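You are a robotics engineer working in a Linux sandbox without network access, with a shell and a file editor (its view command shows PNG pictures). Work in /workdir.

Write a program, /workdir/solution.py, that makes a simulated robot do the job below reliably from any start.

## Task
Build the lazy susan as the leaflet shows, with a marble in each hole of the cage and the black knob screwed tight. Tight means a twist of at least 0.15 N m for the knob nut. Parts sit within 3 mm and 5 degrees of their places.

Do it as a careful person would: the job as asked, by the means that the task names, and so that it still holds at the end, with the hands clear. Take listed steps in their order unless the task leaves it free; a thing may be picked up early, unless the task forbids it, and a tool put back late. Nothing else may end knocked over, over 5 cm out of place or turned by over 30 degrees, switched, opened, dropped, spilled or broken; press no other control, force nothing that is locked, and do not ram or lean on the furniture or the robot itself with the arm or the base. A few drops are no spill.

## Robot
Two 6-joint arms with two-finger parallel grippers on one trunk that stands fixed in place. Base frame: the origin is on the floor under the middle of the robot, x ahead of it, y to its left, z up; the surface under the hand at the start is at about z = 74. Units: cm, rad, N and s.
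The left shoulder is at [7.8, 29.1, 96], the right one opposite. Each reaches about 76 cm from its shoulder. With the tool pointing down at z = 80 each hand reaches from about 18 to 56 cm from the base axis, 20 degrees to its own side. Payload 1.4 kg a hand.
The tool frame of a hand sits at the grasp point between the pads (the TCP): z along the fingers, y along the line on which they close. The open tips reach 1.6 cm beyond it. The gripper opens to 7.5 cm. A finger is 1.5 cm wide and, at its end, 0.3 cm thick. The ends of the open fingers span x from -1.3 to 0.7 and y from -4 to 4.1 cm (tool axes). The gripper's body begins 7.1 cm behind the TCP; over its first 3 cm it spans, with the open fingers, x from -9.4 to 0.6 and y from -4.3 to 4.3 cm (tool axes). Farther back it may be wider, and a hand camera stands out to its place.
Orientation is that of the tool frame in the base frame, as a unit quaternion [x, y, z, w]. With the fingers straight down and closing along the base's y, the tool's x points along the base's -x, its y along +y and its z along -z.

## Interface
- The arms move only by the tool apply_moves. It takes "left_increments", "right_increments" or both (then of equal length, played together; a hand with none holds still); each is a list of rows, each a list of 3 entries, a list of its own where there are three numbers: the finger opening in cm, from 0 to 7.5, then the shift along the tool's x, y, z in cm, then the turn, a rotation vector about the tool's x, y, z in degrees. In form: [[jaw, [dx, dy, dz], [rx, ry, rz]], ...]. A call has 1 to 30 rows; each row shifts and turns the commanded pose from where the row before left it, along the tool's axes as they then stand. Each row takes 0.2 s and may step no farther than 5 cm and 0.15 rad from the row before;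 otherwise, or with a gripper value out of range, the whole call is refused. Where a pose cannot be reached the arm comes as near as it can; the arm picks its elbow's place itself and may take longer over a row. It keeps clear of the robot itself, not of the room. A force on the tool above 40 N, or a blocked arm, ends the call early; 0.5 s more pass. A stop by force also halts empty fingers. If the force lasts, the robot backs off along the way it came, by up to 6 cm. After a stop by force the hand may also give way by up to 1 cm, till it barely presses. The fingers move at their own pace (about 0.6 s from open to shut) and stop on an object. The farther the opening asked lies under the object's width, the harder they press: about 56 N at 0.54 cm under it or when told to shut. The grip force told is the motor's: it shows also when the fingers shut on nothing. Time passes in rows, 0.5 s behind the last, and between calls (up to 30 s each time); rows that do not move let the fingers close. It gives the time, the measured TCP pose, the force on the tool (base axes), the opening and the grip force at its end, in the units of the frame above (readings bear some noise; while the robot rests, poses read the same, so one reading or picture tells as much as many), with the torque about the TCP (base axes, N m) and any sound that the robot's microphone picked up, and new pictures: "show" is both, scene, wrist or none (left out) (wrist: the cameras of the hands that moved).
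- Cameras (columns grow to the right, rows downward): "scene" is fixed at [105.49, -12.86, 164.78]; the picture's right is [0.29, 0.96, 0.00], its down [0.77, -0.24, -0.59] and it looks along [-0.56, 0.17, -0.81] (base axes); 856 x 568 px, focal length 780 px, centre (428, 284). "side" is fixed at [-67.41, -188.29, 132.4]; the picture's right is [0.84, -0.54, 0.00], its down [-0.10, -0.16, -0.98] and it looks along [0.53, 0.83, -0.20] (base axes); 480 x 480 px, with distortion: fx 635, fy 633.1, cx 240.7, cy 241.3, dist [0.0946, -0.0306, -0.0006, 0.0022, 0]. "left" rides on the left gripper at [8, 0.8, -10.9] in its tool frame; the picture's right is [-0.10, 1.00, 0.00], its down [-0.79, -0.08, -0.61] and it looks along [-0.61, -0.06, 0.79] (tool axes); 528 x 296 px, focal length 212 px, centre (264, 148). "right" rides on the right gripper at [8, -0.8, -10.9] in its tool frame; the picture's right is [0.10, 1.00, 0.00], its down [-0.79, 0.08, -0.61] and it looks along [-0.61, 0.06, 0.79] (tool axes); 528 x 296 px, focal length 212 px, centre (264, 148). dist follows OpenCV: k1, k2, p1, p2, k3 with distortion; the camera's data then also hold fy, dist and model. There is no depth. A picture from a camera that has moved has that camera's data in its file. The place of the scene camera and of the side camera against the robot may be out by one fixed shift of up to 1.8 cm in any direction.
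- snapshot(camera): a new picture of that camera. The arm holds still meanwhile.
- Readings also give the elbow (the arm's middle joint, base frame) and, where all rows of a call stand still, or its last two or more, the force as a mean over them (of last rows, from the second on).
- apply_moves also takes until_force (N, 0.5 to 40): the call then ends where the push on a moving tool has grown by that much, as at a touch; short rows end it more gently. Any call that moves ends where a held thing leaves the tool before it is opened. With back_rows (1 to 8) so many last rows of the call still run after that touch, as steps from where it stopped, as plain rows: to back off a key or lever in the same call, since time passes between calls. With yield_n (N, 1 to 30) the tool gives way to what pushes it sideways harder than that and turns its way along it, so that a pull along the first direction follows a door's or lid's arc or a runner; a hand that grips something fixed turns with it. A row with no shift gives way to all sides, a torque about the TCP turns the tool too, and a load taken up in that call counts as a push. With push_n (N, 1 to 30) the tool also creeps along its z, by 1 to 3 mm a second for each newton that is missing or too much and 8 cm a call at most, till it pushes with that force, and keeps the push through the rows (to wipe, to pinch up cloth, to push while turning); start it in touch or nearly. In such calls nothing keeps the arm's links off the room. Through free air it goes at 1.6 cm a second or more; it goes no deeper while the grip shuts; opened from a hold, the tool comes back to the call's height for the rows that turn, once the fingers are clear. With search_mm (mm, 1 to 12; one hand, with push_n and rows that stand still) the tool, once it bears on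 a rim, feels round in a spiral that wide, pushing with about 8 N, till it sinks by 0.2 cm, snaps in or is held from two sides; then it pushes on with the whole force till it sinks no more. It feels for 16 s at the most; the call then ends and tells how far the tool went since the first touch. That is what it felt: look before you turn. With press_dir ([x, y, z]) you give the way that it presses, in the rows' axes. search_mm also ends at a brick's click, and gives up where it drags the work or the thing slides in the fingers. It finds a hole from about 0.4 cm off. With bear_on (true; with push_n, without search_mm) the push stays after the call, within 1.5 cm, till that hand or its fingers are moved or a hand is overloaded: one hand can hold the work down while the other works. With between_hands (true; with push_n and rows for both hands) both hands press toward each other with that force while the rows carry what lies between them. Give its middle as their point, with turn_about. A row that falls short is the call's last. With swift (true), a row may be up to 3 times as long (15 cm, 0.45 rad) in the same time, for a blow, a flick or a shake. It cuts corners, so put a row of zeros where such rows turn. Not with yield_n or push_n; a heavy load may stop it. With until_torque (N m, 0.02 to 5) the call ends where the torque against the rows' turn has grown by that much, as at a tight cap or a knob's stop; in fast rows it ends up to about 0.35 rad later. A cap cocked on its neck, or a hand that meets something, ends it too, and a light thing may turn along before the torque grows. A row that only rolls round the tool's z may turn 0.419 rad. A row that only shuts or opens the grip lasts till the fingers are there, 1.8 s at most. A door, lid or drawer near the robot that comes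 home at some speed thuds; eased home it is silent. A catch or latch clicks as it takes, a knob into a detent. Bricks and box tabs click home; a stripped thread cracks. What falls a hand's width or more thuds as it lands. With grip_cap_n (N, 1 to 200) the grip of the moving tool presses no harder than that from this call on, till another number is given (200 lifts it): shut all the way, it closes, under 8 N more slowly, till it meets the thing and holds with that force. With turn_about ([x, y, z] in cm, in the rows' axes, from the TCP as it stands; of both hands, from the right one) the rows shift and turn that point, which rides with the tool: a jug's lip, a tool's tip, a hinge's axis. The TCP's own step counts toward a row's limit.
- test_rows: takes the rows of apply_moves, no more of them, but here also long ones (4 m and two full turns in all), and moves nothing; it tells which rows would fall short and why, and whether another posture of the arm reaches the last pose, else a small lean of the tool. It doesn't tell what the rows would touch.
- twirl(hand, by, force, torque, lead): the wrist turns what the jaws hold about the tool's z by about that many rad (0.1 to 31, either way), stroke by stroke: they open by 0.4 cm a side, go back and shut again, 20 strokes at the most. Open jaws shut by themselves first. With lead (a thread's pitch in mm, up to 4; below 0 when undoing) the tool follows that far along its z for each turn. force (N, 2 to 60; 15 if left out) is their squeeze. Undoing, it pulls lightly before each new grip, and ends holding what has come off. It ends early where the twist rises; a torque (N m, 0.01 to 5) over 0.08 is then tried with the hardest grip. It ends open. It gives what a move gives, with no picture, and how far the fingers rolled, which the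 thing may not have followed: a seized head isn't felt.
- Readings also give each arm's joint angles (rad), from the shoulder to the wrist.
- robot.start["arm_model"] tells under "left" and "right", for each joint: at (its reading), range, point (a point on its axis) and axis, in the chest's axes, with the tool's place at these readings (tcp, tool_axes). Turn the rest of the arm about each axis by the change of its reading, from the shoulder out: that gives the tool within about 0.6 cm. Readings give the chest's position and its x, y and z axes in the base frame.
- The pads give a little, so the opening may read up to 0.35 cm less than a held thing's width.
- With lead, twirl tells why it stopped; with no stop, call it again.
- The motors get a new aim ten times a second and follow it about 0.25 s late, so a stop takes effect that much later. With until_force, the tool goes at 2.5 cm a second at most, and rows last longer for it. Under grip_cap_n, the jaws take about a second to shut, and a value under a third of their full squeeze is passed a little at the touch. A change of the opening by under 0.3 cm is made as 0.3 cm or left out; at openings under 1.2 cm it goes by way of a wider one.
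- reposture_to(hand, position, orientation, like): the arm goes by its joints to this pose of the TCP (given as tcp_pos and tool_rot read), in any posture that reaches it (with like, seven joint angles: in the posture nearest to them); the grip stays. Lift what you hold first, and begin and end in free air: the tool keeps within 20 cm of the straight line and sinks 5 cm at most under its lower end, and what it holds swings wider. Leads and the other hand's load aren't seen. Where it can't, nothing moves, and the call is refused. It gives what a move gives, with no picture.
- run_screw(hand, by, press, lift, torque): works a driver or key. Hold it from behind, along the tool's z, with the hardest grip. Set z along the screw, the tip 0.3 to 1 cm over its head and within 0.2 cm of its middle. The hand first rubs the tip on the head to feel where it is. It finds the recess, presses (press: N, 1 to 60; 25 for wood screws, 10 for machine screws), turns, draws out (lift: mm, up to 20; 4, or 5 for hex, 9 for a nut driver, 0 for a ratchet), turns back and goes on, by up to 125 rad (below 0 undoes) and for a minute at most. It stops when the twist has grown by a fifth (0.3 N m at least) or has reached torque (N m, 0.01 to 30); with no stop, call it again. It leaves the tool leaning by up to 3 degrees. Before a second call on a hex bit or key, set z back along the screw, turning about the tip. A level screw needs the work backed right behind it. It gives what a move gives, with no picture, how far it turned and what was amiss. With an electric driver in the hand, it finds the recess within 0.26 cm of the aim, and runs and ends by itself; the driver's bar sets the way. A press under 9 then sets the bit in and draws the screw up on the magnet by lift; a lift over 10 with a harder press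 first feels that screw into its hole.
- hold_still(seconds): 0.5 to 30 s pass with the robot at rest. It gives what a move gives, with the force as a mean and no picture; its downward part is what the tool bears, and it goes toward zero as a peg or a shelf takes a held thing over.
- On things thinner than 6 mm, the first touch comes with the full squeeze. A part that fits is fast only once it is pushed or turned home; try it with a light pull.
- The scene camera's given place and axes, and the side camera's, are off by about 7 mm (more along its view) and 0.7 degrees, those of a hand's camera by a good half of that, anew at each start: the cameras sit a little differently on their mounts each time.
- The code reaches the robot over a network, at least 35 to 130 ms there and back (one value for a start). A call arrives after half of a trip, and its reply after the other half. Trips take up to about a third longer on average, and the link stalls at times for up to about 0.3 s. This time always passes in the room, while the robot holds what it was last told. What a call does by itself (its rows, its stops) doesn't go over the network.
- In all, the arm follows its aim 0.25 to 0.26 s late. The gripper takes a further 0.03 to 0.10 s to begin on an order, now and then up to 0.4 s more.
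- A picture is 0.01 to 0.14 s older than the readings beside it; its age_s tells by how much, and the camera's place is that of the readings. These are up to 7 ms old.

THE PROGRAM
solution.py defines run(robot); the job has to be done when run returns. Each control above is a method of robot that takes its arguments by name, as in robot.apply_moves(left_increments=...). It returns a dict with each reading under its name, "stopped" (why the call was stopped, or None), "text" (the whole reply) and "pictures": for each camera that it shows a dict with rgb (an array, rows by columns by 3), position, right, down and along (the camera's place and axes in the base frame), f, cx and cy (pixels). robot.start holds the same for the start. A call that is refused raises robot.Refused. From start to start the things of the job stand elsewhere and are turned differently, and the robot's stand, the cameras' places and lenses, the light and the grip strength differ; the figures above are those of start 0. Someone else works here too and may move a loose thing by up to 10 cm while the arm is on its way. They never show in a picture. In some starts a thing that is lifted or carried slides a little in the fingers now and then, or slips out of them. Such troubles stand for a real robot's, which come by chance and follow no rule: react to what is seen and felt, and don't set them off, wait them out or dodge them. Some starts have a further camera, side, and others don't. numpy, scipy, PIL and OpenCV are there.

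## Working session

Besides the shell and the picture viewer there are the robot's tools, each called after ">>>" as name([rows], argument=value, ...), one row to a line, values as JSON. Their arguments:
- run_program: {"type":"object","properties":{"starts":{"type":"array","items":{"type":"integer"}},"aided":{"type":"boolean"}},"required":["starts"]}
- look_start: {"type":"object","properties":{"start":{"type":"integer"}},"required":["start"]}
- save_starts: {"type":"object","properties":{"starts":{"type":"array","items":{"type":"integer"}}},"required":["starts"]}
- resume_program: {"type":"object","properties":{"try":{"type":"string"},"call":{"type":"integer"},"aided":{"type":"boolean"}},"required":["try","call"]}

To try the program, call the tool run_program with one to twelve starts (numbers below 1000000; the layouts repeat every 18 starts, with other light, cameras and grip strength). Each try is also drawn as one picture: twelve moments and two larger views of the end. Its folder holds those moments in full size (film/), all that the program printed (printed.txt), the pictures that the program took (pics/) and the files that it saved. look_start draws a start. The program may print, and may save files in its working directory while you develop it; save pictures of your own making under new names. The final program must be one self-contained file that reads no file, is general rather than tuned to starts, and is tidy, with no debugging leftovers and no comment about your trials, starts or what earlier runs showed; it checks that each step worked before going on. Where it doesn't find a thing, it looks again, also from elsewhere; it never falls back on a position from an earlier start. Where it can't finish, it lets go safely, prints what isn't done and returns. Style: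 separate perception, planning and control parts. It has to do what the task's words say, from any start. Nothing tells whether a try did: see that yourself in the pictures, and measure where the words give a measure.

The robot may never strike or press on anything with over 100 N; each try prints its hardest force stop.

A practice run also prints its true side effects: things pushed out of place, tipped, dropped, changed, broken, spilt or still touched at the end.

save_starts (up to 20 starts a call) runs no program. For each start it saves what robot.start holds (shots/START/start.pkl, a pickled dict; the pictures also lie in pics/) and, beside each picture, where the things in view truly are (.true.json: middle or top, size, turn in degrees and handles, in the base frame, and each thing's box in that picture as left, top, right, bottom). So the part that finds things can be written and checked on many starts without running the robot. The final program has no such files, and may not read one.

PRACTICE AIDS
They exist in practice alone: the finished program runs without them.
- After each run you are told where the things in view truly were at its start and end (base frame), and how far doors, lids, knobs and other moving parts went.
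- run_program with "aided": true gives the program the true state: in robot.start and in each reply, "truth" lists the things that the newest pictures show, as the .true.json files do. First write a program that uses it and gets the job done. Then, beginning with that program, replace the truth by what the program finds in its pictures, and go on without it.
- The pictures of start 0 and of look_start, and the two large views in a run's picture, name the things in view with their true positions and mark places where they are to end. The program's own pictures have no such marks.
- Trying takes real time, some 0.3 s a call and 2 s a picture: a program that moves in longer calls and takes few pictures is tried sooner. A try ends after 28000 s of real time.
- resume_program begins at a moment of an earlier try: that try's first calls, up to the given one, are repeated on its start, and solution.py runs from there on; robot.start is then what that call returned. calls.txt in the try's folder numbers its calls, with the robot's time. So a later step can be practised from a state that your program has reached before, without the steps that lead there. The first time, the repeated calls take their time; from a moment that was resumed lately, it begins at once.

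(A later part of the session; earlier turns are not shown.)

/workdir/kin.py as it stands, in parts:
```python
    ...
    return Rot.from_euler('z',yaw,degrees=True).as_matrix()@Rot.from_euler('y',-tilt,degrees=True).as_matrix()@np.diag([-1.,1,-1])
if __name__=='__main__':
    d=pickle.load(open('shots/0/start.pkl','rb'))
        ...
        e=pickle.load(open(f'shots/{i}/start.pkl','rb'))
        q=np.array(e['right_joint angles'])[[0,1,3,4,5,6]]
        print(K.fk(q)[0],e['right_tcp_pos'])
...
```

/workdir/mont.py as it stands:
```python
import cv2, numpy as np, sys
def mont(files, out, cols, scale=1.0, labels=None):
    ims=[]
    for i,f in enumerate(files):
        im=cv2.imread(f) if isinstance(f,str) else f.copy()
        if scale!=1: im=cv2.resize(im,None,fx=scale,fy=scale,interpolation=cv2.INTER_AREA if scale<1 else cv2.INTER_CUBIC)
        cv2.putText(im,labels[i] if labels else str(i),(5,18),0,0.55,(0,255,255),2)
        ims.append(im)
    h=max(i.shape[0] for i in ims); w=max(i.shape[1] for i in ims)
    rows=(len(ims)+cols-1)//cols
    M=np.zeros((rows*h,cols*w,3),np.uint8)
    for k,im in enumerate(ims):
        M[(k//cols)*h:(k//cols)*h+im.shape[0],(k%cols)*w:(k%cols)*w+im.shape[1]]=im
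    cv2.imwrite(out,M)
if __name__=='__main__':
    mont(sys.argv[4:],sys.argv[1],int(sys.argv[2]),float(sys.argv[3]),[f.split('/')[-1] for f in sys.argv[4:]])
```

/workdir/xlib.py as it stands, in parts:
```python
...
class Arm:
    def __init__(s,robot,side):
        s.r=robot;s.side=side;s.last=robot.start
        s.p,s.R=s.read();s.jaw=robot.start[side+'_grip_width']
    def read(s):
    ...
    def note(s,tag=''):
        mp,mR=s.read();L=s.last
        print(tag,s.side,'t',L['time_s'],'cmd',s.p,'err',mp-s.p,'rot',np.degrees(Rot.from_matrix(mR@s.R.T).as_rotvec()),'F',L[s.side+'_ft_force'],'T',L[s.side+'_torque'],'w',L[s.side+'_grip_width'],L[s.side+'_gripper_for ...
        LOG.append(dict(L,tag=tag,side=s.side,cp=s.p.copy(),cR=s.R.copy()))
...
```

>>> run_program(starts=[0,6,10], aided=true)

```text
start 0: the program ran to its end; ended at 174 s after 81 calls; force stops 0; side effects: none; picture: runs/003_start0/film.png
truly, at the start (base frame, cm): turntable base middle [58.5, 1.1, 78.8], turned 116.0 degrees; bush middle [65.5, -37.0, 77.3], turned -90.0 degrees; marble cage middle [62.0, -25.0, 75.6], turned -90.0 degrees; marble middle [39.0, -21.0, 75.1], turned -37.0 degrees; marble middle [50.5, -24.8, 75.9], turned 180.0 degrees; marble middle [46.9, -29.3, 76.2], turned 177.0 degrees; marble middle [46.4, -8.0, 75.1], turned -118.0 degrees; marble middle [45.7, -20.0, 75.9], turned 170.0 degrees; marble middle [37.2, -30.7, 75.1], turned 83.0 degrees; turntable top middle [54.4, 31.0, 76.2], turned -80.0 degrees; thick washer middle [58.0, -37.0, 75.0], turned -90.0 degrees; knob nut middle [44.1, -36.5, 76.6], turned 71.0 degrees; yellow t-shirt middle [51.7, -58.6, 76.3], its own corners (two of the hem, then the upper outer ends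) [[53.7, -67.5, 74.2], [59.6, -60.5, 75.5], [60.5, -53.1, 75.1], [41.6, -62.1, 74.1]], the middle of its top edge [55.0, -47.9, 75.4], 24% lying open; turntable tray middle [54.4, 31.0, 74.7], turned -80.0 degrees; marble tray middle [56.5, -28.5, 75.0], turned -90.0 degrees
truly, at the end (base frame, cm): turntable base middle [58.5, 1.1, 78.8], turned 116.0 degrees; bush middle [65.5, -37.0, 77.3], turned -90.0 degrees; marble cage middle [62.0, -25.0, 75.6], turned -90.0 degrees; marble middle [39.0, -21.0, 75.1], turned -37.0 degrees; marble middle [50.5, -24.8, 75.9], turned 180.0 degrees; marble middle [46.9, -29.3, 76.2], turned 177.0 degrees; marble middle [46.4, -8.0, 75.1], turned -118.0 degrees; marble middle [45.7, -20.0, 75.9], turned 170.0 degrees; marble middle [37.2, -30.7, 75.1], turned 83.0 degrees; turntable top middle [54.4, 31.0, 76.2], turned -80.0 degrees; thick washer middle [58.0, -37.0, 75.0], turned -90.0 degrees; knob nut middle [44.1, -36.5, 76.6], turned 71.0 degrees; turntable tray middle [54.4, 31.0, 74.7], turned -80.0 degrees; yellow t-shirt middle [51.7, -58.6, 76.3], its own corners (two of the hem, then the upper outer ends) [[53.7, -67.5, 74.2], [59.6, -60.5, 75.5], [60.5, -53.1, 75.1], [41.6, -62.1, 74.1]], the middle of its top edge [55.0, -47.9, 75.4], 24% lying open; marble tray middle [56.5, -28.5, 75.0], turned -90.0 degrees
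truly, parts that move: brown carton back wall turns from 90 (shut) to 0 (open) degrees: 178 at the start, 178 to 178 on the way, 178 at the end; brown carton left wall turns from 90 (shut) to 0 (open) degrees: 2 at the start, 2 to 2 on the way, 2 at the end; brown carton back bottom flap turns from 90 (shut) to 0 (open) degrees: 0 at the start, 0 to 0 on the way, 0 at the end; brown carton left bottom flap turns from 90 (shut) to 0 (open) degrees: 0 at the start, 0 to 0 on the way, 0 at the end; brown carton front bottom flap turns from 90 (shut) to 0 (open) degrees: 0 at the start, 0 to 0 on the way, 0 at the end
4  19.23 93.73] err [ 0.09  0.1  -0.1 ] rot [ 0.67  0.04 -0.59] F [1.4, -0.3, -2.8] T [0.05, -0.07, -0.05] w 7.5 0.1 
pic left t 139.6 cmd [41.72 39.13 87.62] err [-0.15  0.14 -0.24] rot [-0.07  0.77  0.87] F [6.5, 1.2, -0.2] T [-0.01, 0.1, 0.1] w 7.5 0.1 
pic left t 142.0 cmd [41.66 26.24 89.67] err [ 0.12 -0.1  -0.01] rot [-0.4  -0.41 -0.92] F [-4.8, 1.6, -0.3] T [-0.08, -0.04, -0.02] w 7.5 0.1 
pic left t 144.8 cmd [46.19 38.24 92.96] err [0.19 0.04 0.08] rot [ 0.5  -0.25  0.56] F [-8.9, -2.4, -3.4] T [0.05, -0.01, 0.02] w 7.5 0.0 
pic left t 147.4 cmd [42.16 25.85 90.1 ] err [-0.21 -0.11 -0.24] rot [-0.54  0.93 -1.  ] F [6.0, -1.6, -0.1] T [-0.05, 0.1, -0.07] w 7.5 0.0 
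pic left t 150.0 cmd [38.88 39.46 87.2 ] err [0.03 0.09 0.04] rot [ 0.44 -0.15  0.82] F [-4.5, -3.1, 0.0] T [0.06, -0.02, 0.09] w 7.5 0.0 
pic left t 151.7 cmd [45.3  46.21 88.82] err [ 0.07 -0.01 -0.28] rot [ 0.35 -0.14  0.31] F [-4.4, -3.2, -0.5] T [0.07, 0.02, 0.06] w 7.5 0.1 
pic left t 154.1 cmd [45.12 22.34 92.48] err [-0.   -0.43  0.13] rot [-0.46 -0.55 -0.99] F [-5.2, 1.3, -1.1] T [-0.11, -0.05, -0.06] w 7.5 0.1 
pic left t 156.5 cmd [50.37 38.36 90.4 ] err [0.1  0.05 0.06] rot [ 0.26 -0.21  0.55] F [-5.3, -0.2, 0.3] T [0.06, -0.02, 0.06] w 7.5 0.0 
pic left t 160.1 cmd [47.62 36.61 87.6 ] err [-0.21 -0.19 -0.2 ] rot [-0.53  0.47 -0.79] F [10.0, 1.9, -1.2] T [-0.02, 0.02, -0.08] w 7.5 0.0 
pic left t 162.8 cmd [47.14 33.53 87.15] err [-0.25  0.04 -0.33] rot [0.09 0.95 0.68] F [7.7, 0.7, -0.2] T [0.02, 0.09, 0.09] w 7.5 0.0 
away left t 165.0 cmd [ 28.  30. 100.] err [ 0.53 -0.03 -0.28] rot [-0.46 -0.8  -0.92] F [0.6, 0.4, -2.4] T [-0.03, -0.06, -0.1] w 7.5 0.0 
jaw left t 166.4 cmd [ 28.  30. 100.] err [ 0.04 -0.04 -0.08] rot [-0.46 -0.11 -0.69] F [5.3, 1.1, 2.7] T [-0.04, 0.02, -0.04] w 6.0 0.0 
jaw left t 167.8 cmd [ 28.  30. 100.] err [ 0.06 -0.03 -0.03] rot [-0.34 -0.11 -0.69] F [-3.1, -0.8, -2.8] T [-0.06, -0.09, -0.08] w 4.5 0.0 
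jaw left t 169.3 cmd [ 28.  30. 100.] err [-0.01 -0.02 -0.1 ] rot [-0.34  0.   -0.57] F [5.0, 0.1, 2.7] T [-0.06, -0.01, -0.02] w 3.0 0.0 
jaw left t 170.7 cmd [ 28.  30. 100.] err [-0.01 -0.03 -0.11] rot [-0.34  0.   -0.57] F [1.6, 0.8, 1.5] T [-0.06, 0.0, -0.08] w 2.0 0.2 
jaw left t 172.3 cmd [ 28.  30. 100.] err [-0.01 -0.03 -0.1 ] rot [-0.34  0.   -0.57] F [1.4, 0.7, -0.4] T [-0.08, 0.02, -0.06] w 1.2 0.1 
jaw left t 173.9 cmd [ 28.  30. 100.] err [-0.01 -0.05 -0.1 ] rot [-0.34  0.   -0.57] F [1.6, 1.1, 1.4] T [-0.08, 0.02, -0.03] w 7.5 0.1

start 6: the program crashed; ended at 0 s after 1 calls; force stops 0; side effects: none; picture: runs/003_start6/film.png
truly, at the start (base frame, cm): turntable base middle [48.9, -0.5, 78.8], turned 87.0 degrees; bush middle [65.5, -37.0, 77.3], turned -90.0 degrees; marble cage middle [62.0, -25.0, 75.6], turned -90.0 degrees; marble middle [47.2, -18.4, 76.2], turned 60.0 degrees; marble middle [39.5, -24.5, 75.1], turned 52.0 degrees; marble middle [43.7, -33.7, 75.7], turned -77.0 degrees; marble middle [39.4, -16.9, 75.1], turned -1.0 degrees; marble middle [45.7, -24.8, 75.9], turned 180.0 degrees; marble middle [50.8, -38.8, 75.7], turned 109.0 degrees; turntable top middle [54.4, 31.2, 76.2], turned -94.0 degrees; thick washer middle [58.0, -37.0, 75.0], turned -90.0 degrees; knob nut middle [36.1, -42.3, 76.0], turned -118.0 degrees; yellow t-shirt middle [51.7, -58.7, 76.3], its own corners (two of the hem, then the upper outer ends) [[53.7, -67.5, 74.2], [59.6, -60.5, 75.5], [60.5, -53.1, 75.1], [41.6, -62.1, 74.1]], the middle of its top edge [55.0, -47.9, 75.4], 24% lying open; turntable tray middle [54.4, 31.2, 74.7], turned -94.0 degrees; marble tray middle [56.5, -28.5, 75.0], turned -90.0 degrees
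truly, at the end (base frame, cm): turntable base middle [48.9, -0.5, 78.8], turned 87.0 degrees; bush middle [65.5, -37.0, 77.3], turned -90.0 degrees; marble cage middle [62.0, -25.0, 75.6], turned -90.0 degrees; marble middle [47.2, -18.4, 76.2], turned 60.0 degrees; marble middle [39.5, -24.5, 75.1], turned 52.0 degrees; marble middle [43.7, -33.7, 75.7], turned -77.0 degrees; marble middle [39.4, -16.9, 75.1], turned -1.0 degrees; marble middle [45.7, -24.8, 75.9], turned 180.0 degrees; marble middle [50.8, -38.8, 75.7], turned 109.0 degrees; turntable top middle [54.4, 31.2, 76.2], turned -94.0 degrees; thick washer middle [58.0, -37.0, 75.0], turned -90.0 degrees; knob nut middle [36.1, -42.3, 76.0], turned -118.0 degrees; yellow t-shirt middle [51.7, -58.7, 76.3], its own corners (two of the hem, then the upper outer ends) [[53.7, -67.5, 74.2], [59.6, -60.5, 75.5], [60.5, -53.1, 75.1], [41.6, -62.1, 74.1]], the middle of its top edge [55.0, -47.9, 75.4], 24% lying open; turntable tray middle [54.4, 31.2, 74.7], turned -94.0 degrees; marble tray middle [56.5, -28.5, 75.0], turned -90.0 degrees
Traceback (most recent call last):
  File "solution.py", line 61, in run
    L.go([25,40,100],toolR(20,0),tag='away')
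    ~~~~^^^^^^^^^^^^^^^^^^^^^^^^^^^^^^^^^^^^
  File "solution.py", line 28, in go
    s.last=s.r.apply_moves(**{s.side+'_increments':rows},**kw)
           ~~~~~~~~~~~~~~~^^^^^^^^^^^^^^^^^^^^^^^^^^^^^^^^^^^^
Refused: 7.51 is not a number from 0 to 7.5

start 10: the program ran to its end; ended at 170 s after 81 calls; force stops 0; side effects: none; picture: runs/003_start10/film.png
truly, at the start (base frame, cm): turntable base middle [47.4, -6.3, 78.8], turned -161.0 degrees; bush middle [65.5, -42.0, 77.3], turned -90.0 degrees; marble cage middle [62.0, -30.0, 75.6], turned -90.0 degrees; marble middle [50.5, -25.0, 75.9], turned 180.0 degrees; marble middle [36.2, -21.3, 75.1], turned 49.0 degrees; marble middle [39.3, -40.2, 75.1], turned 164.0 degrees; marble middle [39.2, -27.2, 75.1], turned -65.0 degrees; marble middle [48.6, -29.2, 76.2], turned 110.0 degrees; marble middle [50.5, -34.6, 75.9], turned 27.0 degrees; turntable top middle [55.1, 27.1, 76.2], turned -88.0 degrees; thick washer middle [58.0, -42.0, 75.0], turned -90.0 degrees; knob nut middle [51.0, -44.0, 76.6], turned 149.0 degrees; yellow t-shirt middle [51.7, -63.7, 76.3], its own corners (two of the hem, then the upper outer ends) [[53.7, -72.5, 74.2], [59.6, -65.5, 75.5], [60.5, -58.1, 75.1], [41.6, -67.1, 74.1]], the middle of its top edge [55.0, -52.9, 75.4], 24% lying open; turntable tray middle [55.1, 27.1, 74.7], turned -88.0 degrees; marble tray middle [56.5, -33.5, 75.0], turned -90.0 degrees
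truly, at the end (base frame, cm): turntable base middle [47.4, -6.3, 78.8], turned -161.0 degrees; bush middle [65.5, -42.0, 77.3], turned -90.0 degrees; marble cage middle [62.0, -30.0, 75.6], turned -90.0 degrees; marble middle [50.5, -25.0, 75.9], turned 180.0 degrees; marble middle [36.2, -21.3, 75.1], turned 49.0 degrees; marble middle [39.3, -40.2, 75.1], turned 164.0 degrees; marble middle [39.2, -27.2, 75.1], turned -65.0 degrees; marble middle [48.6, -29.2, 76.2], turned 110.0 degrees; marble middle [50.5, -34.6, 75.9], turned 27.0 degrees; turntable top middle [55.1, 27.1, 76.2], turned -88.0 degrees; thick washer middle [58.0, -42.0, 75.0], turned -90.0 degrees; knob nut middle [51.0, -44.0, 76.6], turned 149.0 degrees; turntable tray middle [55.1, 27.1, 74.7], turned -88.0 degrees; marble tray middle [56.5, -33.5, 75.0], turned -90.0 degrees; yellow t-shirt middle [51.7, -63.7, 76.3], its own corners (two of the hem, then the upper outer ends) [[53.7, -72.5, 74.2], [59.6, -65.5, 75.5], [60.5, -58.1, 75.1], [41.6, -67.1, 74.1]], the middle of its top edge [55.0, -52.9, 75.4], 24% lying open
8] err [ 0.22 -0.28 -0.01] rot [-0.72 -0.36 -0.34] F [-4.9, 1.4, -0.9] T [-0.04, -0.01, -0.04] w 7.5 0.1 
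pic left t 140.1 cmd [40.41 21.91 89.36] err [-0.07 -0.18 -0.2 ] rot [-0.26  0.71  0.51] F [3.9, -1.4, -0.6] T [-0.05, 0.06, -0.01] w 7.5 0.2 
pic left t 141.9 cmd [42.54 35.43 88.09] err [ 0.06 -0.02  0.05] rot [ 0.03 -0.82  0.75] F [-6.8, -1.3, -0.8] T [0.04, -0.06, 0.07] w 7.5 0.1 
pic left t 144.2 cmd [48.18 27.86 88.82] err [-0.12  0.03  0.06] rot [ 0.1  -0.61  0.78] F [-9.4, 0.4, -0.3] T [0.0, -0.03, 0.08] w 7.5 0.0 
pic left t 145.8 cmd [48.08 22.8  90.74] err [-0.02 -0.15  0.19] rot [-0.66 -0.78 -0.67] F [-8.7, 2.0, -1.9] T [-0.04, 0.0, -0.04] w 7.5 0.1 
pic left t 148.0 cmd [46.74 27.02 89.82] err [-0.26 -0.07 -0.23] rot [-0.1   0.47  0.66] F [8.6, -0.8, 0.5] T [-0.05, 0.04, 0.04] w 7.5 0.1 
pic left t 150.5 cmd [40.12 22.1  88.35] err [-0.37  0.08 -0.24] rot [ 0.05  0.44 -0.26] F [6.3, -0.4, -0.4] T [-0.01, 0.1, -0.07] w 7.5 0.0 
pic left t 152.3 cmd [39.26 34.1  87.13] err [-0.43  0.   -0.24] rot [-0.03  0.56  0.68] F [4.2, 0.6, -0.5] T [-0.01, 0.07, 0.09] w 7.5 0.0 
pic left t 154.7 cmd [48.87 32.09 90.1 ] err [ 0.12 -0.14  0.04] rot [-0.54 -0.76  0.85] F [-8.9, -0.4, -1.0] T [-0.04, -0.03, 0.01] w 7.5 0.1 
pic left t 157.0 cmd [45.23 29.88 93.48] err [-0.25  0.05 -0.18] rot [-0.15  0.22 -0.56] F [4.6, 0.2, -0.1] T [-0.04, 0.06, -0.04] w 7.5 0.0 
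pic left t 158.6 cmd [51.33 34.27 88.42] err [-0.3  -0.04  0.22] rot [ 0.23 -0.02  0.63] F [2.1, -0.6, 2.2] T [0.06, 0.07, 0.07] w 7.5 0.1 
away left t 161.0 cmd [ 28.  30. 100.] err [ 0.31  0.1  -0.14] rot [-0.46 -1.15 -0.92] F [3.6, 0.7, 1.8] T [-0.07, -0.07, -0.08] w 7.5 0.1 
jaw left t 162.4 cmd [ 28.  30. 100.] err [-0.04  0.05 -0.12] rot [-0.23 -0.34 -0.46] F [3.4, 2.3, 0.1] T [-0.03, -0.04, -0.07] w 6.0 0.0 
jaw left t 163.8 cmd [ 28.  30. 100.] err [-0.04  0.05 -0.14] rot [-0.23 -0.34 -0.46] F [0.7, 1.3, 0.6] T [-0.05, -0.06, -0.03] w 4.5 0.0 
jaw left t 165.3 cmd [ 28.  30. 100.] err [-0.1   0.13 -0.16] rot [-0.34 -0.46 -0.23] F [5.5, 0.3, 1.7] T [-0.02, -0.02, 0.01] w 3.0 0.1 
jaw left t 166.7 cmd [ 28.  30. 100.] err [-0.12  0.13 -0.12] rot [-0.34 -0.46 -0.23] F [3.5, -0.2, 1.0] T [0.02, -0.03, -0.01] w 2.0 0.1 
jaw left t 168.0 cmd [ 28.  30. 100.] err [-0.05  0.04 -0.13] rot [-0.23 -0.34 -0.46] F [-4.0, 0.9, -2.5] T [-0.04, -0.02, 0.0] w 1.2 0.1 
jaw left t 169.6 cmd [ 28.  30. 100.] err [-0.08  0.04 -0.15] rot [-0.23 -0.34 -0.46] F [-1.7, 0.1, -0.5] T [-0.05, -0.05, -0.06] w 7.5 0.1
```

```bash
cd /workdir; sed -i "s/s.jaw=robot.start\[side+'_grip_width'\]/s.jaw=min(7.5,robot.start[side+'_grip_width'])/; s/^        print(tag,s.side,/        say(tag,s.side,/" xlib.py; cat >> xlib.py <<'E'
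def say(*a):
    with open('say.txt','a') as f: print(*a,file=f)
E
python3 -c "
import cv2,numpy as np
from mont import mont
P='runs/002_start0/pics/'
def crop(f,x,y,w,h,s):
    return cv2.resize(cv2.imread(P+f)[y:y+h,x:x+w],None,fx=s,fy=s,interpolation=cv2.INTER_CUBIC)
mont([crop('039_right.png',70,30,230,125,3.6),crop('059_left.png',140,0,230,125,3.6),crop('057_left.png',100,30,230,125,3.6),crop('048_right.png',20,60,230,145,3.6),crop('042_right.png',200,60,230,145,3.6),crop('052_right.png',160,0,230,145,3.6)],'v/a.png',2)
"
```

```text
(no output)
```

View /workdir/v/a.png

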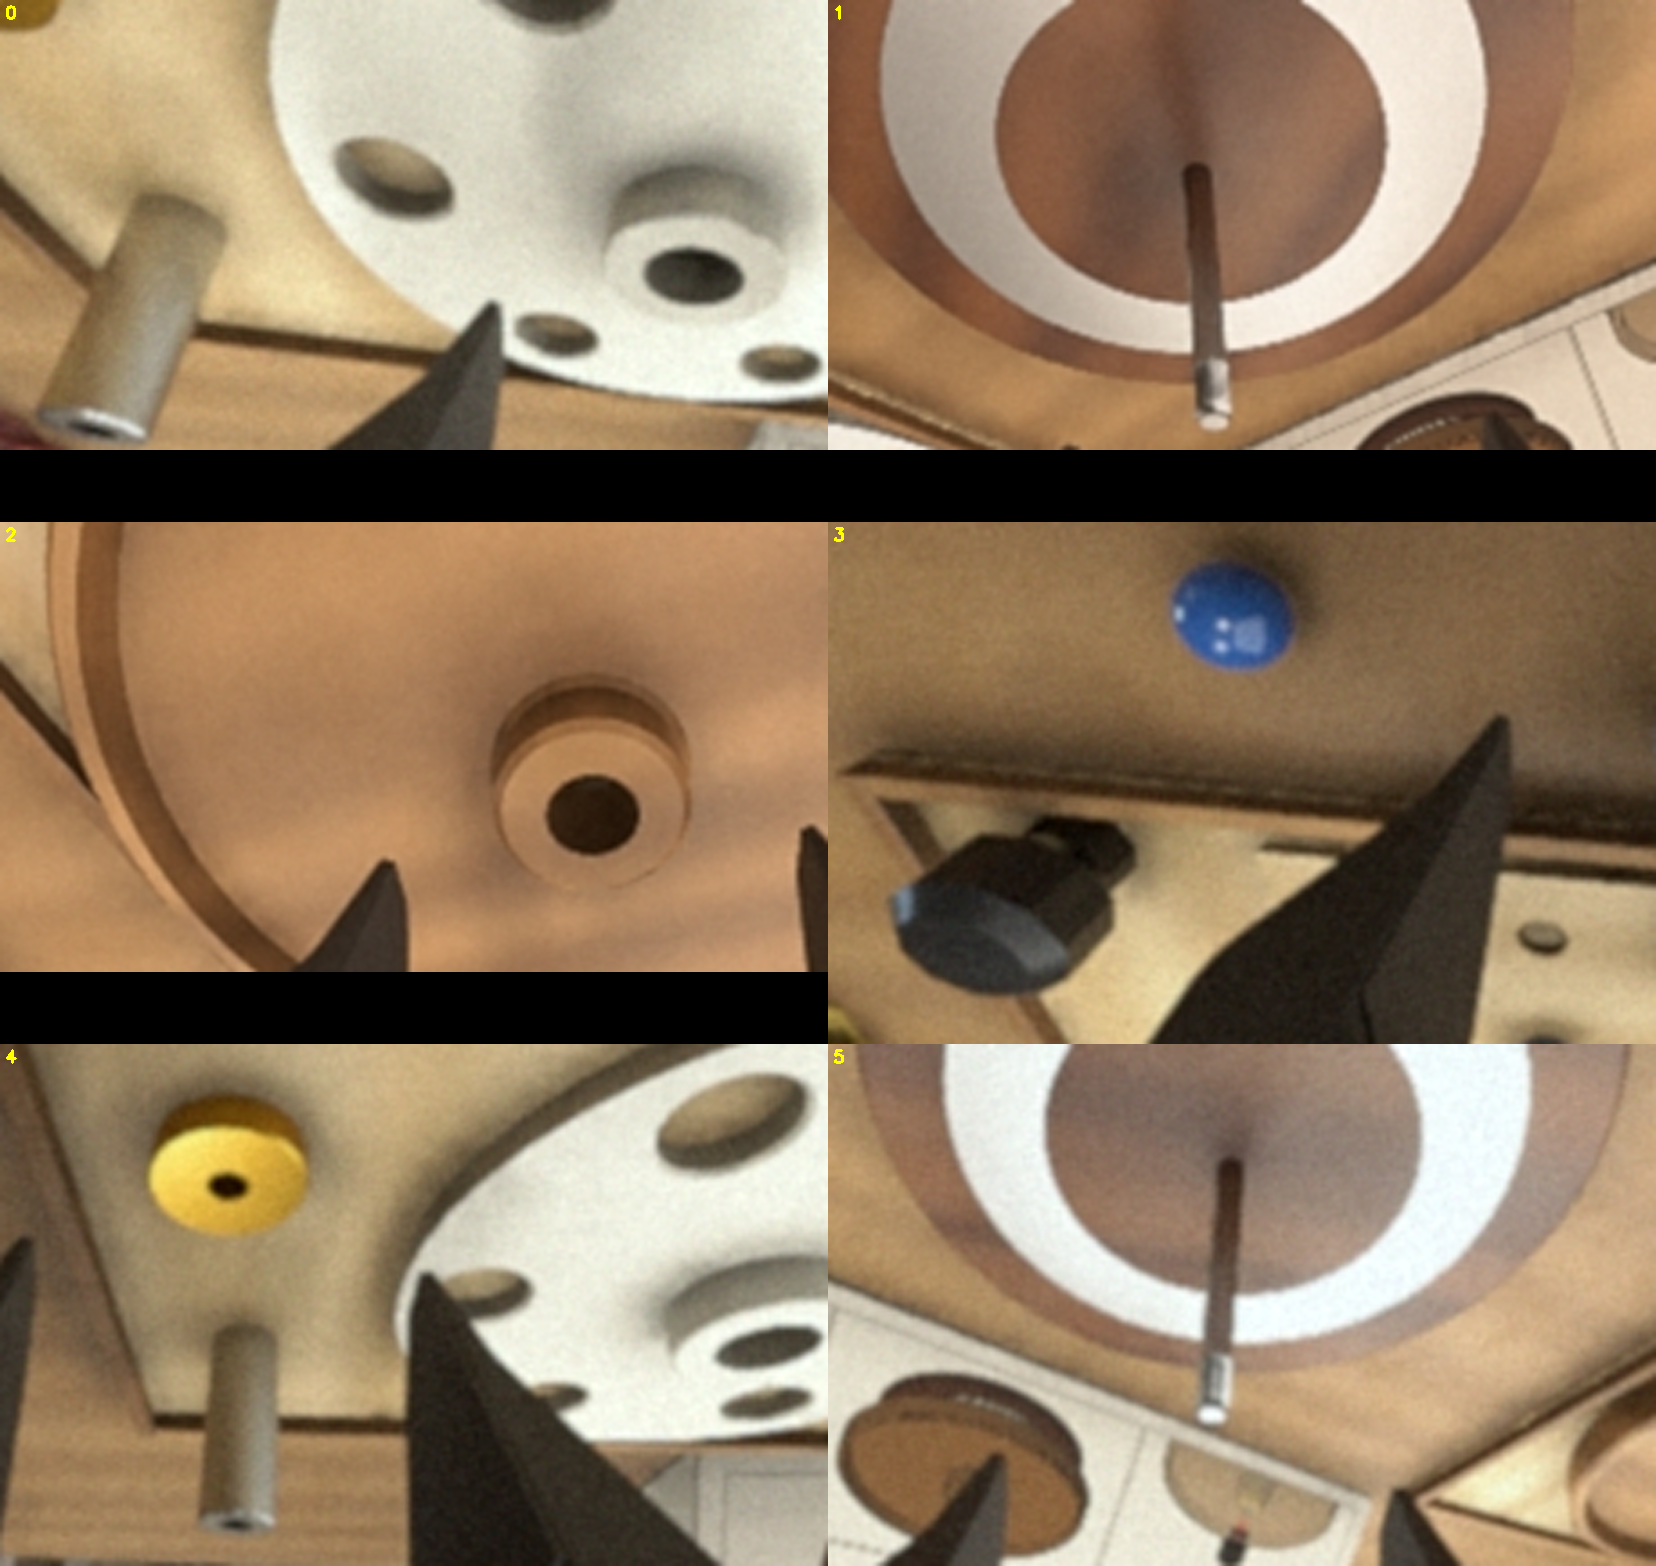

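```bash
cd /workdir; cat > ld.py <<'E'
import pickle,glob,numpy as np,cv2
from scipy.spatial.transform import Rotation as Rot
np.set_printoptions(precision=3,suppress=True,linewidth=200)
def load(run):
    return pickle.load(open(f'runs/{run}/log.pkl','rb'))
def mount(e,side):
    p=e['pictures'][side];R=Rot.from_quat(e[side+'_tool_rot']).as_matrix();t=np.array(e[side+'_tcp_pos'])
    return R.T@(p['position']-t),R.T@np.array([p['right'],p['down'],p['along']]).T
E
python3 -c "
from ld import *
from mont import mont
ims=[]
for run in ('003_start0','003_start10'):
  L=load(run)
  for side in ('right','left'):
    J=[e for e in L if e['tag']=='jaw' and e['side']==side]
    m=[mount(e,side) for e in L if e['tag'] in('pic','jaw') and e['side']==side]
    print(side,np.mean([a for a,b in m],0),np.std([a for a,b in m],0),np.mean([b for a,b in m],0).T.ravel())
    if run=='003_start0':
      for e in (J[5],J[3]):
        im=(255*(e['pictures'][side]['rgb'][:,:,::-1]/255.)**0.7).astype(np.uint8)
        im=cv2.resize(im[96:296,80:460],None,fx=2.2,fy=2.2,interpolation=cv2.INTER_CUBIC)
        for x in range(100,460,20): cv2.line(im,(int((x-80)*2.2),0),(int((x-80)*2.2),8),(0,0,255)); cv2.putText(im,str(x),(int((x-80)*2.2)-10,20),0,0.35,(0,0,0))
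        for y in range(100,296,20):
          for x in range(100,460,20): cv2.circle(im,(int((x-80)*2.2),int((y-96)*2.2)),1,(0,0,255))
          cv2.putText(im,str(y),(0,int((y-96)*2.2)+4),0,0.35,(0,0,0))
        ims.append(im);print(e[side+'_grip_width'])
mont(ims,'v/a.png',2)
"
```

```text
right [  7.984  -0.702 -11.057] [0.062 0.022 0.026] [ 0.096  0.995  0.002 -0.787  0.077 -0.613 -0.61   0.058  0.79 ]
7.5
2.0
left [  8.082   0.802 -10.895] [0.026 0.039 0.025] [-0.099  0.995  0.001 -0.786 -0.078 -0.613 -0.61  -0.061  0.79 ]
7.5
2.0
right [  7.972  -0.691 -11.077] [0.065 0.026 0.027] [ 0.099  0.995  0.001 -0.788  0.079 -0.611 -0.608  0.06   0.792]
left [  8.092   0.809 -10.895] [0.024 0.044 0.017] [-0.096  0.995  0.002 -0.787 -0.074 -0.612 -0.609 -0.06   0.791]
```

View /workdir/v/a.png

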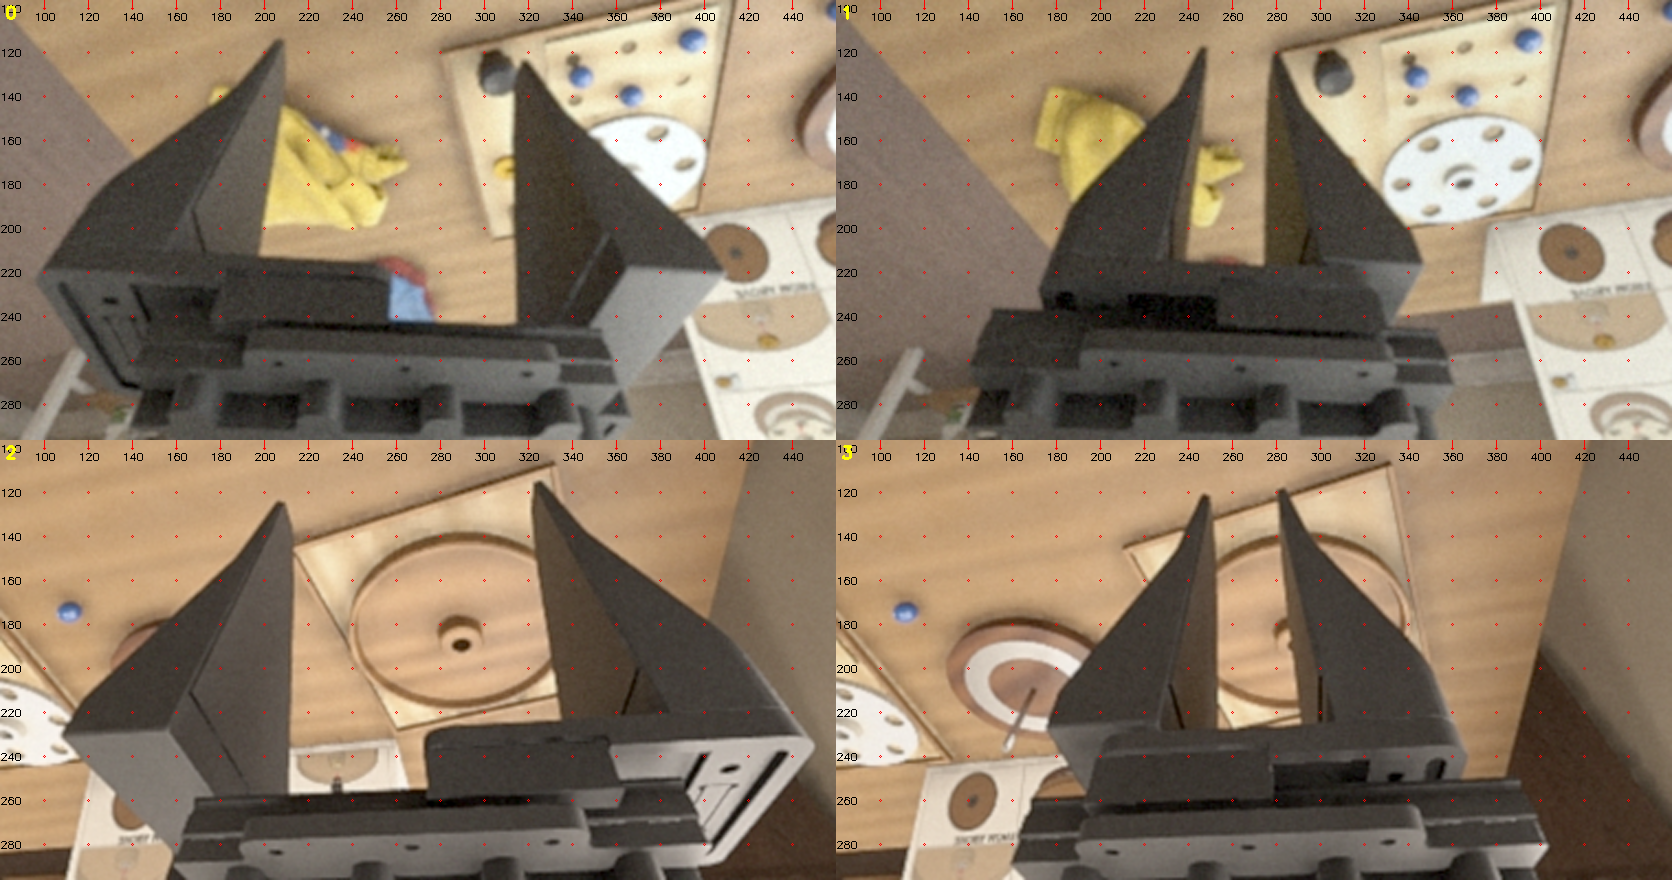

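```bash
cd /workdir; python3 -c "
from ld import *
from mont import mont
ims=[]
for s,side in ((0,'left'),(2,'left'),(13,'right')):
  e=pickle.load(open(f'shots/{s}/start.pkl','rb'))
  c,A=mount(e,side)
  for sg in (-1,1):
    xs=np.arange(-7,3,0.02);zs=np.arange(-8,3,0.02)
    X,Z=np.meshgrid(xs,zs)
    P=np.stack([X,0*X+sg*3.75,Z],-1);q=(P-c)@A
    u=212.1*q[...,0]/q[...,2]+263.5;v=212.1*q[...,1]/q[...,2]+147.5
    im=(255*(e['pictures'][side]['rgb'][:,:,::-1]/255.)**0.6).astype(np.uint8)
    o=cv2.remap(im,u.astype('f4'),v.astype('f4'),cv2.INTER_CUBIC)
    for x in range(-7,3):
      for z in range(-8,3): cv2.circle(o,(int((x+7)*50),int((z+8)*50)),4 if (x,z)==(0,0) else 1,(0,0,255))
    ims.append(o)
mont(ims,'v/a.png',6,0.55)
"
```

```text
(no output)
```

View /workdir/v/a.png

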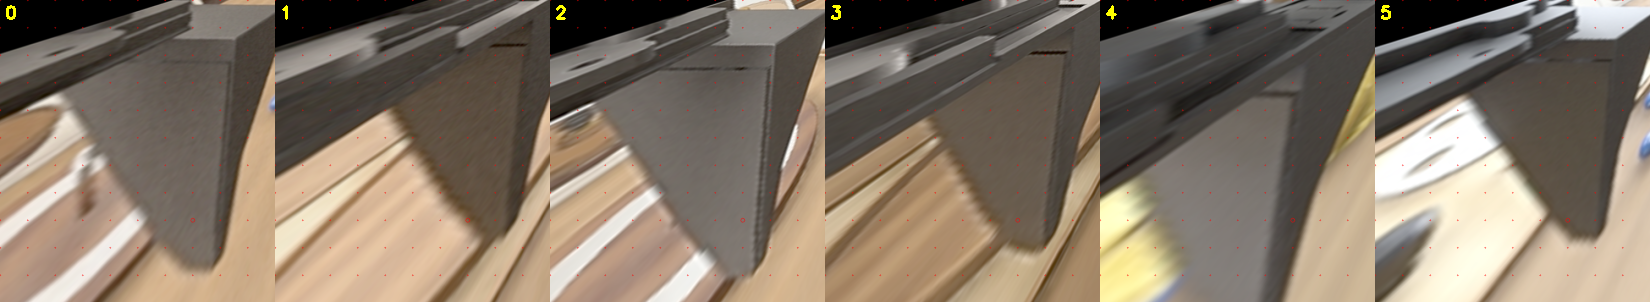

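```bash
cd /workdir; cat > vis.py <<'E'
import numpy as np, cv2
from scipy.spatial.transform import Rotation as Rot
def rot(v): return cv2.Rodrigues(np.asarray(v,float))[0]
def unit(v): return v/np.maximum(np.linalg.norm(v,axis=-1,keepdims=True),1e-9)
ANY=np.zeros(3);BRIGHTER=np.ones(3)/3**.5;DARKER=-BRIGHTER
WHITER=unit(np.array([0.1,0.45,1.0]));WOODIER=-WHITER
class View:
    def __init__(s,pic):
        s.rgb=cv2.GaussianBlur(pic['rgb'].astype('f4'),(0,0),0.6)
        s.pos=np.array(pic['position'],float);s.axes=Rot.from_matrix(np.array([pic['right'],pic['down'],pic['along']]).T).as_matrix()
        s.f=pic['f'];s.c=np.array([pic['cx']-.5,pic['cy']-.5]);s.free=np.ones(s.rgb.shape[:2],bool)
    def project(s,P):
        q=(P-s.pos)@s.axes
        return s.f*q[...,:2]/np.maximum(q[...,2:],0.5)+s.c
    def usable(s,uv,m=3):
        h,w=s.free.shape
        u=np.round(uv[...,0]).astype(int);v=np.round(uv[...,1]).astype(int)
        return (u>=m)&(u<w-m)&(v>=m)&(v<h-m)&s.free[np.clip(v,0,h-1),np.clip(u,0,w-1)]
def hidden(P,eye,solids):
    out=np.zeros(len(P),bool);d=eye-P
    for r,z0,z1 in solids:
        dz=np.where(abs(d[:,2])<1e-6,1e-6,d[:,2])
        a=(z0+.03-P[:,2])/dz;b=(z1-.03-P[:,2])/dz
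        lo=np.maximum(np.minimum(a,b),0);hi=np.minimum(np.maximum(a,b),1)
        t=np.clip(-(P[:,:2]*d[:,:2]).sum(1)/np.maximum((d[:,:2]**2).sum(1),1e-9),lo,np.maximum(hi,lo))
        out|=(hi>lo)&(np.linalg.norm(P[:,:2]+t[:,None]*d[:,:2],axis=1)<r-.02)
    return out
def circle(r,z,n,at=(0,0)):
    a=(np.arange(n)+.5)*2*np.pi/n;O=np.c_[np.cos(a),np.sin(a),0*a]
    return r*O+[at[0],at[1],z],np.c_[-O[:,1],O[:,0],0*a],O
def normals(view,P,T,O):
    uv=view.project(P);t=unit(view.project(P+.01*T)-uv);n=np.stack([-t[...,1],t[...,0]],-1)
    return uv,n*np.sign(((view.project(P+.01*O)-uv)*n).sum(-1,keepdims=True)+1e-12)
def edges(view,uv,n,W,reach):
    s=np.arange(-reach-1,reach+1.01,.5);t=np.c_[-n[:,1],n[:,0]]
    prof=0
    for k in (-1,0,1):
        q=(uv[:,None]+k*t[:,None]+s[None,:,None]*n[:,None]).astype('f4')
        prof=prof+cv2.remap(view.rgb,q[...,0],q[...,1],cv2.INTER_CUBIC,borderMode=cv2.BORDER_REPLICATE)/3
    d=prof[:,2:]-prof[:,:-2];s=s[1:-1]
    r=np.where(W.any(1)[:,None],(d*W[:,None]).sum(-1),np.linalg.norm(d,axis=-1))
    peak=(r[:,1:-1]>=r[:,:-2])&(r[:,1:-1]>r[:,2:])
    val=np.where(peak,r[:,1:-1]*np.exp(-.5*(s[1:-1]/(.8*reach))**2),0)
    k=val.argmax(1)+1;i=np.arange(len(k))
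    a,b,c=r[i,k-1],r[i,k],r[i,k+1]
    off=s[k]+.25*(a-c)/np.minimum(a-2*b+c,-1e-6)
    return np.clip(off,-reach-1,reach+1),np.where(val[i,k-1]>0,b,0)
def finger_mask(view,side,jaw):
    m=np.zeros(view.free.shape,np.uint8);g=jaw*7.6
    for sg in (-1,1):
        k=(1 if side=='right' else -1)*sg*jaw*.6
        cv2.fillPoly(m,[np.int32([[264+sg*(g-16),106+k],[264+sg*(g+18),106+k],[264+sg*(2*g+60),190],[264+sg*(2*g+90),230],[264+sg*(2*g+60),296],[264+sg*(g-16),296]])],1)
    m[205:,120:420]=1
    view.free=m==0
E
cat > ba.py <<'E'
from ld import *
from vis import *
from scipy.optimize import least_squares
from scipy.sparse import lil_matrix
import sys
D=dict(bt=1.8,ri=4.9,ro=7.4,bR=9.5,ct=.6,cR=8.1,hp=6.2,hr=1.2,cho=1.08,chz=2.0,ch_r=2.0,tR=11.3,tRi=10.5,tz=2.6,tf=1.2,thz=3.2,tho=1.08,wz=.9,wr=1.6,wh=.45,bias=0,f=212.1,k1=0)
def circles(D,T):
    out=[]
    b=T['turntable base'];b=np.r_[b[:2],74]
    sol=[(D['bR'],0,D['bt']),(.7,D['bt'],9.9)]
    out+=[('ri',b,D['ri'],D['bt'],(0,0),WHITER,sol,80),('ro',b,D['ro'],D['bt'],(0,0),WOODIER,sol,100),('bR',b,D['bR'],D['bt'],(0,0),ANY,sol,100)]
    c=np.r_[T['marble cage'][:2],74.6];sol=[(D['cR'],0,D['ct']),(D['ch_r'],0,D['chz'])]
    out+=[('cR',c,D['cR'],D['ct'],(0,0),WOODIER,sol,100),('cho',c,D['cho'],D['chz'],(0,0),BRIGHTER,sol,20),('ch_r',c,D['ch_r'],D['chz'],(0,0),ANY,sol,20)]
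    for k in range(6):
        a=np.radians(30+60*k);out.append(('hr',c,D['hr'],D['ct'],(D['hp']*np.cos(a),D['hp']*np.sin(a)),WHITER,sol,20))
    t=np.r_[T['turntable top'][:2],74.6];sol=[(2.1,0,3.2)]
    out+=[('tR',t,D['tR'],D['tz'],(0,0),DARKER,sol,100),('tRi',t,D['tRi'],D['tz'],(0,0),BRIGHTER,sol,100),('tho',t,D['tho'],D['thz'],(0,0),BRIGHTER,sol,24),('tf',t,D['tRi'],D['tf'],(0,0),DARKER,sol,100)]
    w=np.r_[T['thick washer'][:2],74.6]
    out+=[('wr',w,D['wr'],D['wz'],(0,0),ANY,[],24),('wh',w,D['wh'],D['wz'],(0,0),BRIGHTER,[],10)]
    return out
def points(D,T,eye,only=None):
    P=[];Tt=[];O=[];W=[];V=[];N=[]
    for name,o,r,z,at,w,sol,n in circles(D,T):
        p,t,oo=circle(r,z,n,at);v=~hidden(p,eye-o,sol) if only is None else np.ones(n,bool)
        e=unit(eye-o-p);v&=(e[:,2]>.3)&(np.linalg.norm(eye-o)<48)
        if name=='tf': v&=(e*oo).sum(1)<-.25
        if name=='tRi': v&=(e*oo).sum(1)<-.2
        if name=='tR': v&=(e*oo).sum(1)>.2
        if name=='bR': v&=(e*oo).sum(1)<-.1
        P.append(p+o);Tt.append(t);O.append(oo);W.append(np.tile(w,(n,1)));V.append(v);N+=[name]*n
    return np.concatenate(P),np.concatenate(Tt),np.concatenate(O),np.concatenate(W),np.concatenate(V),np.array(N)
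def setpose(v,x):
    v.pos=v.pos0+x[:3];v.axes=rot(x[3:6])@v.axes0
def coarse(v,T):
    P,Tt,O,W,V,N=points(D,T,v.pos0);k=V&np.isin(N,['ri','ro','cR','hr','tho','tRi','tR'])
    uv,n=normals(v,P[k],Tt[k],O[k]);W=W[k];ok=v.usable(uv);uv,n,W=uv[ok],n[ok],W[ok]
    g=cv2.GaussianBlur(v.rgb,(0,0),2);gx=cv2.Sobel(g,-1,1,0)/8;gy=cv2.Sobel(g,-1,0,1)/8
    best=(-1e9,)
    ctr=uv.mean(0)
    for sc in (.94,.97,1,1.03,1.06):
      sh=np.mgrid[-30:31:2,-30:31:2].reshape(2,-1).T
      q=((uv-ctr)[None]*sc+ctr+sh[:,None]).astype('f4')
      r=(cv2.remap(gx,q[...,0],q[...,1],1)*W).sum(-1)*n[:,0]+(cv2.remap(gy,q[...,0],q[...,1],1)*W).sum(-1)*n[:,1]
      s=np.clip(r,-5,10).mean(1)
      if s.max()>best[0]: best=(s.max(),sh[s.argmax()],sc)
    tgt=(uv-ctr)*best[2]+ctr+best[1];PP=P[k][ok]
    def f(x): setpose(v,x);return np.r_[(v.project(PP)-tgt).ravel()/10,x[:3]/1,x[3:]/.05]
    return least_squares(f,np.zeros(6)).x
def observe(v,T,reach):
    setpose(v,v.x);P,Tt,O,W,V,N=points(D,T,v.pos)
    uv,n=normals(v,P,Tt,O);k=np.where(V&v.usable(uv))[0]
    off,st=edges(v,uv[k],n[k],W[k],reach);g=st>4
    v.k=k[g];v.n=n[k][g];v.tg=(uv[k]+off[:,None]*n[k])[g];v.w=(st/(st+15))[g];v.names=N[v.k]
    v.pol=np.sign(W[v.k].sum(1))
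def resid(v,x,P,D):
    setpose(v,x);v.f=D['f'];q=v.project(P[v.k])-v.c;q=q*(1+D['k1']*(q**2).sum(1,keepdims=True)/v.f**2)+v.c
    return (((q-v.tg)*v.n).sum(1)-D['bias']*v.pol)*v.w
def draw(v,T,s=2):
    setpose(v,v.x);P=points(D,T,v.pos)[0];im=cv2.resize(v.raw[:,:,::-1],None,fx=s,fy=s,interpolation=cv2.INTER_CUBIC)
    for p in v.project(P[v.k]): cv2.circle(im,tuple(np.int32((p+.5)*s)),0,(0,255,0),1)
    return im
def views(run):
    L=load(run);T={x['name']:np.array(x['centre']) for x in L[0]['truth']};out=[]
    for e in L:
        if e['tag']!='pic': continue
        v=View(e['pictures'][e['side']]);v.raw=e['pictures'][e['side']]['rgb'];v.e=e;v.T=T;v.run=run;finger_mask(v,e['side'],7.5);v.pos0=v.pos.copy();v.axes0=v.axes.copy()
        v.x=coarse(v,T);out.append(v)
    return out
def refit(v,reaches):
    for reach in reaches:
        observe(v,v.T,reach);P=points(D,v.T,v.pos)[0]
        v.x=least_squares(lambda x:np.r_[resid(v,x,P,D),x[:3]/10,x[3:]/.5],v.x,loss='cauchy',f_scale=reach/8,x_scale=[1,1,1,.05,.05,.05]).x
    v.r=resid(v,v.x,P,D)
if __name__=='__main__':
    VS=views('003_start0')+views('003_start10')
    for v in VS: refit(v,(6,4,3))
    keys=[k for k in D if k not in('cR','bR','wr','tR')]
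    for it in range(4):
        H=np.zeros((len(keys),)*2);g=np.zeros(len(keys));Pc={}
        for v in VS:
            if v.run not in Pc:
                Pc[v.run]=[points(D,v.T,v.pos,1)[0]]+[points(dict(D,**{k:D[k]+1e-3}),v.T,v.pos,1)[0] for k in keys]
            Ps=Pc[v.run];r=resid(v,v.x,Ps[0],D)
            Jd=np.array([(resid(v,v.x,Ps[i+1],dict(D,**{k:D[k]+1e-3}))-r)/1e-3 for i,k in enumerate(keys)]).T
            Jx=np.array([(resid(v,v.x+1e-4*d,Ps[0],D)-r)/1e-4 for d in np.eye(6)]).T
            w=1/(1+(r/(.6 if it<2 else .3))**2);A=np.linalg.inv(Jx.T@(w[:,None]*Jx)+1e-3*np.eye(6));B=Jd.T@(w[:,None]*Jx)
            H+=Jd.T@(w[:,None]*Jd)-B@A@B.T;g+=Jd.T@(w*r)-B@A@(Jx.T@(w*r))
        st=-np.linalg.solve(H+1e-2*np.eye(len(keys)),g)
        for k,d in zip(keys,st): D[k]+=d
        for v in VS: refit(v,(3,2) if it<2 else (2,))
        print({k:round(float(x),3) for k,x in D.items()},'med',np.median([np.median(abs(v.r)) for v in VS]))
    for name in sorted(set(np.concatenate([v.names for v in VS]))):
        r=np.concatenate([(v.r/v.w)[v.names==name] for v in VS]);print(name,len(r),np.percentile(r,[25,50,75]))
    from mont import mont
    mont([draw(VS[i],VS[i].T,1.6) for i in (0,20,40,55,70,125)],'v/a.png',2)
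    pickle.dump((D,[dict(run=v.run,side=v.e['side'],q=v.e[v.e['side']+'_joint angles'],x=v.x,pos0=v.pos0,axes0=v.axes0,med=np.median(abs(v.r)),n=len(v.r),names=set(v.names),F=v.e[v.e['side']+'_ft_force'],Tq=v.e[v.e['side']+'_torque']) for v in VS]),open('ba.pkl','wb'))
E
time python3 ba.py
```

```text
{'bt': 1.854, 'ri': 4.983, 'ro': 7.415, 'bR': 9.5, 'ct': 0.62, 'cR': 8.1, 'hp': 6.202, 'hr': 1.158, 'cho': 1.005, 'chz': 1.921, 'ch_r': 1.936, 'tR': 11.3, 'tRi': 10.55, 'tz': 2.518, 'tf': 1.126, 'thz': 3.21, 'tho': 1.033, 'wz': 0.784, 'wr': 1.6, 'wh': 0.415, 'bias': 0.231, 'f': 212.788, 'k1': 0.001} med 0.12740472406621633
{'bt': 1.951, 'ri': 5.002, 'ro': 7.416, 'bR': 9.5, 'ct': 0.704, 'cR': 8.1, 'hp': 6.204, 'hr': 1.156, 'cho': 1.009, 'chz': 1.995, 'ch_r': 1.923, 'tR': 11.3, 'tRi': 10.574, 'tz': 2.506, 'tf': 1.132, 'thz': 3.241, 'tho': 1.017, 'wz': 0.817, 'wr': 1.6, 'wh': 0.414, 'bias': 0.298, 'f': 212.591, 'k1': 0.0} med 0.12096385729287368
{'bt': 1.979, 'ri': 5.006, 'ro': 7.416, 'bR': 9.5, 'ct': 0.727, 'cR': 8.1, 'hp': 6.204, 'hr': 1.156, 'cho': 1.01, 'chz': 2.018, 'ch_r': 1.924, 'tR': 11.3, 'tRi': 10.571, 'tz': 2.492, 'tf': 1.136, 'thz': 3.242, 'tho': 1.014, 'wz': 0.826, 'wr': 1.6, 'wh': 0.414, 'bias': 0.315, 'f': 212.591, 'k1': 0.0} med 0.11577814154550242
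{'bt': 1.995, 'ri': 5.009, 'ro': 7.417, 'bR': 9.5, 'ct': 0.742, 'cR': 8.1, 'hp': 6.204, 'hr': 1.157, 'cho': 1.011, 'chz': 2.033, 'ch_r': 1.923, 'tR': 11.3, 'tRi': 10.566, 'tz': 2.485, 'tf': 1.139, 'thz': 3.243, 'tho': 1.013, 'wz': 0.834, 'wr': 1.6, 'wh': 0.414, 'bias': 0.322, 'f': 212.538, 'k1': 0.0} med 0.11497496188167718
bR 3202 [0.074 0.285 0.445]
cR 4504 [-0.141  0.007  0.175]
ch_r 492 [-0.229  0.013  0.475]
cho 783 [-0.172  0.01   0.181]
hr 5357 [-0.168  0.027  0.189]
ri 4989 [-0.142 -0.013  0.118]
ro 6492 [-0.105 -0.013  0.085]
tR 635 [-0.129  0.005  0.184]
tRi 1159 [-0.391  0.004  0.292]
tf 1218 [-0.165 -0.     0.201]
tho 686 [-0.15  -0.001  0.147]
wh 334 [-0.279 -0.003  0.211]
wr 813 [0.013 0.262 0.492]
real	0m21.281s
user	0m21.547s
sys	0m0.840s
```

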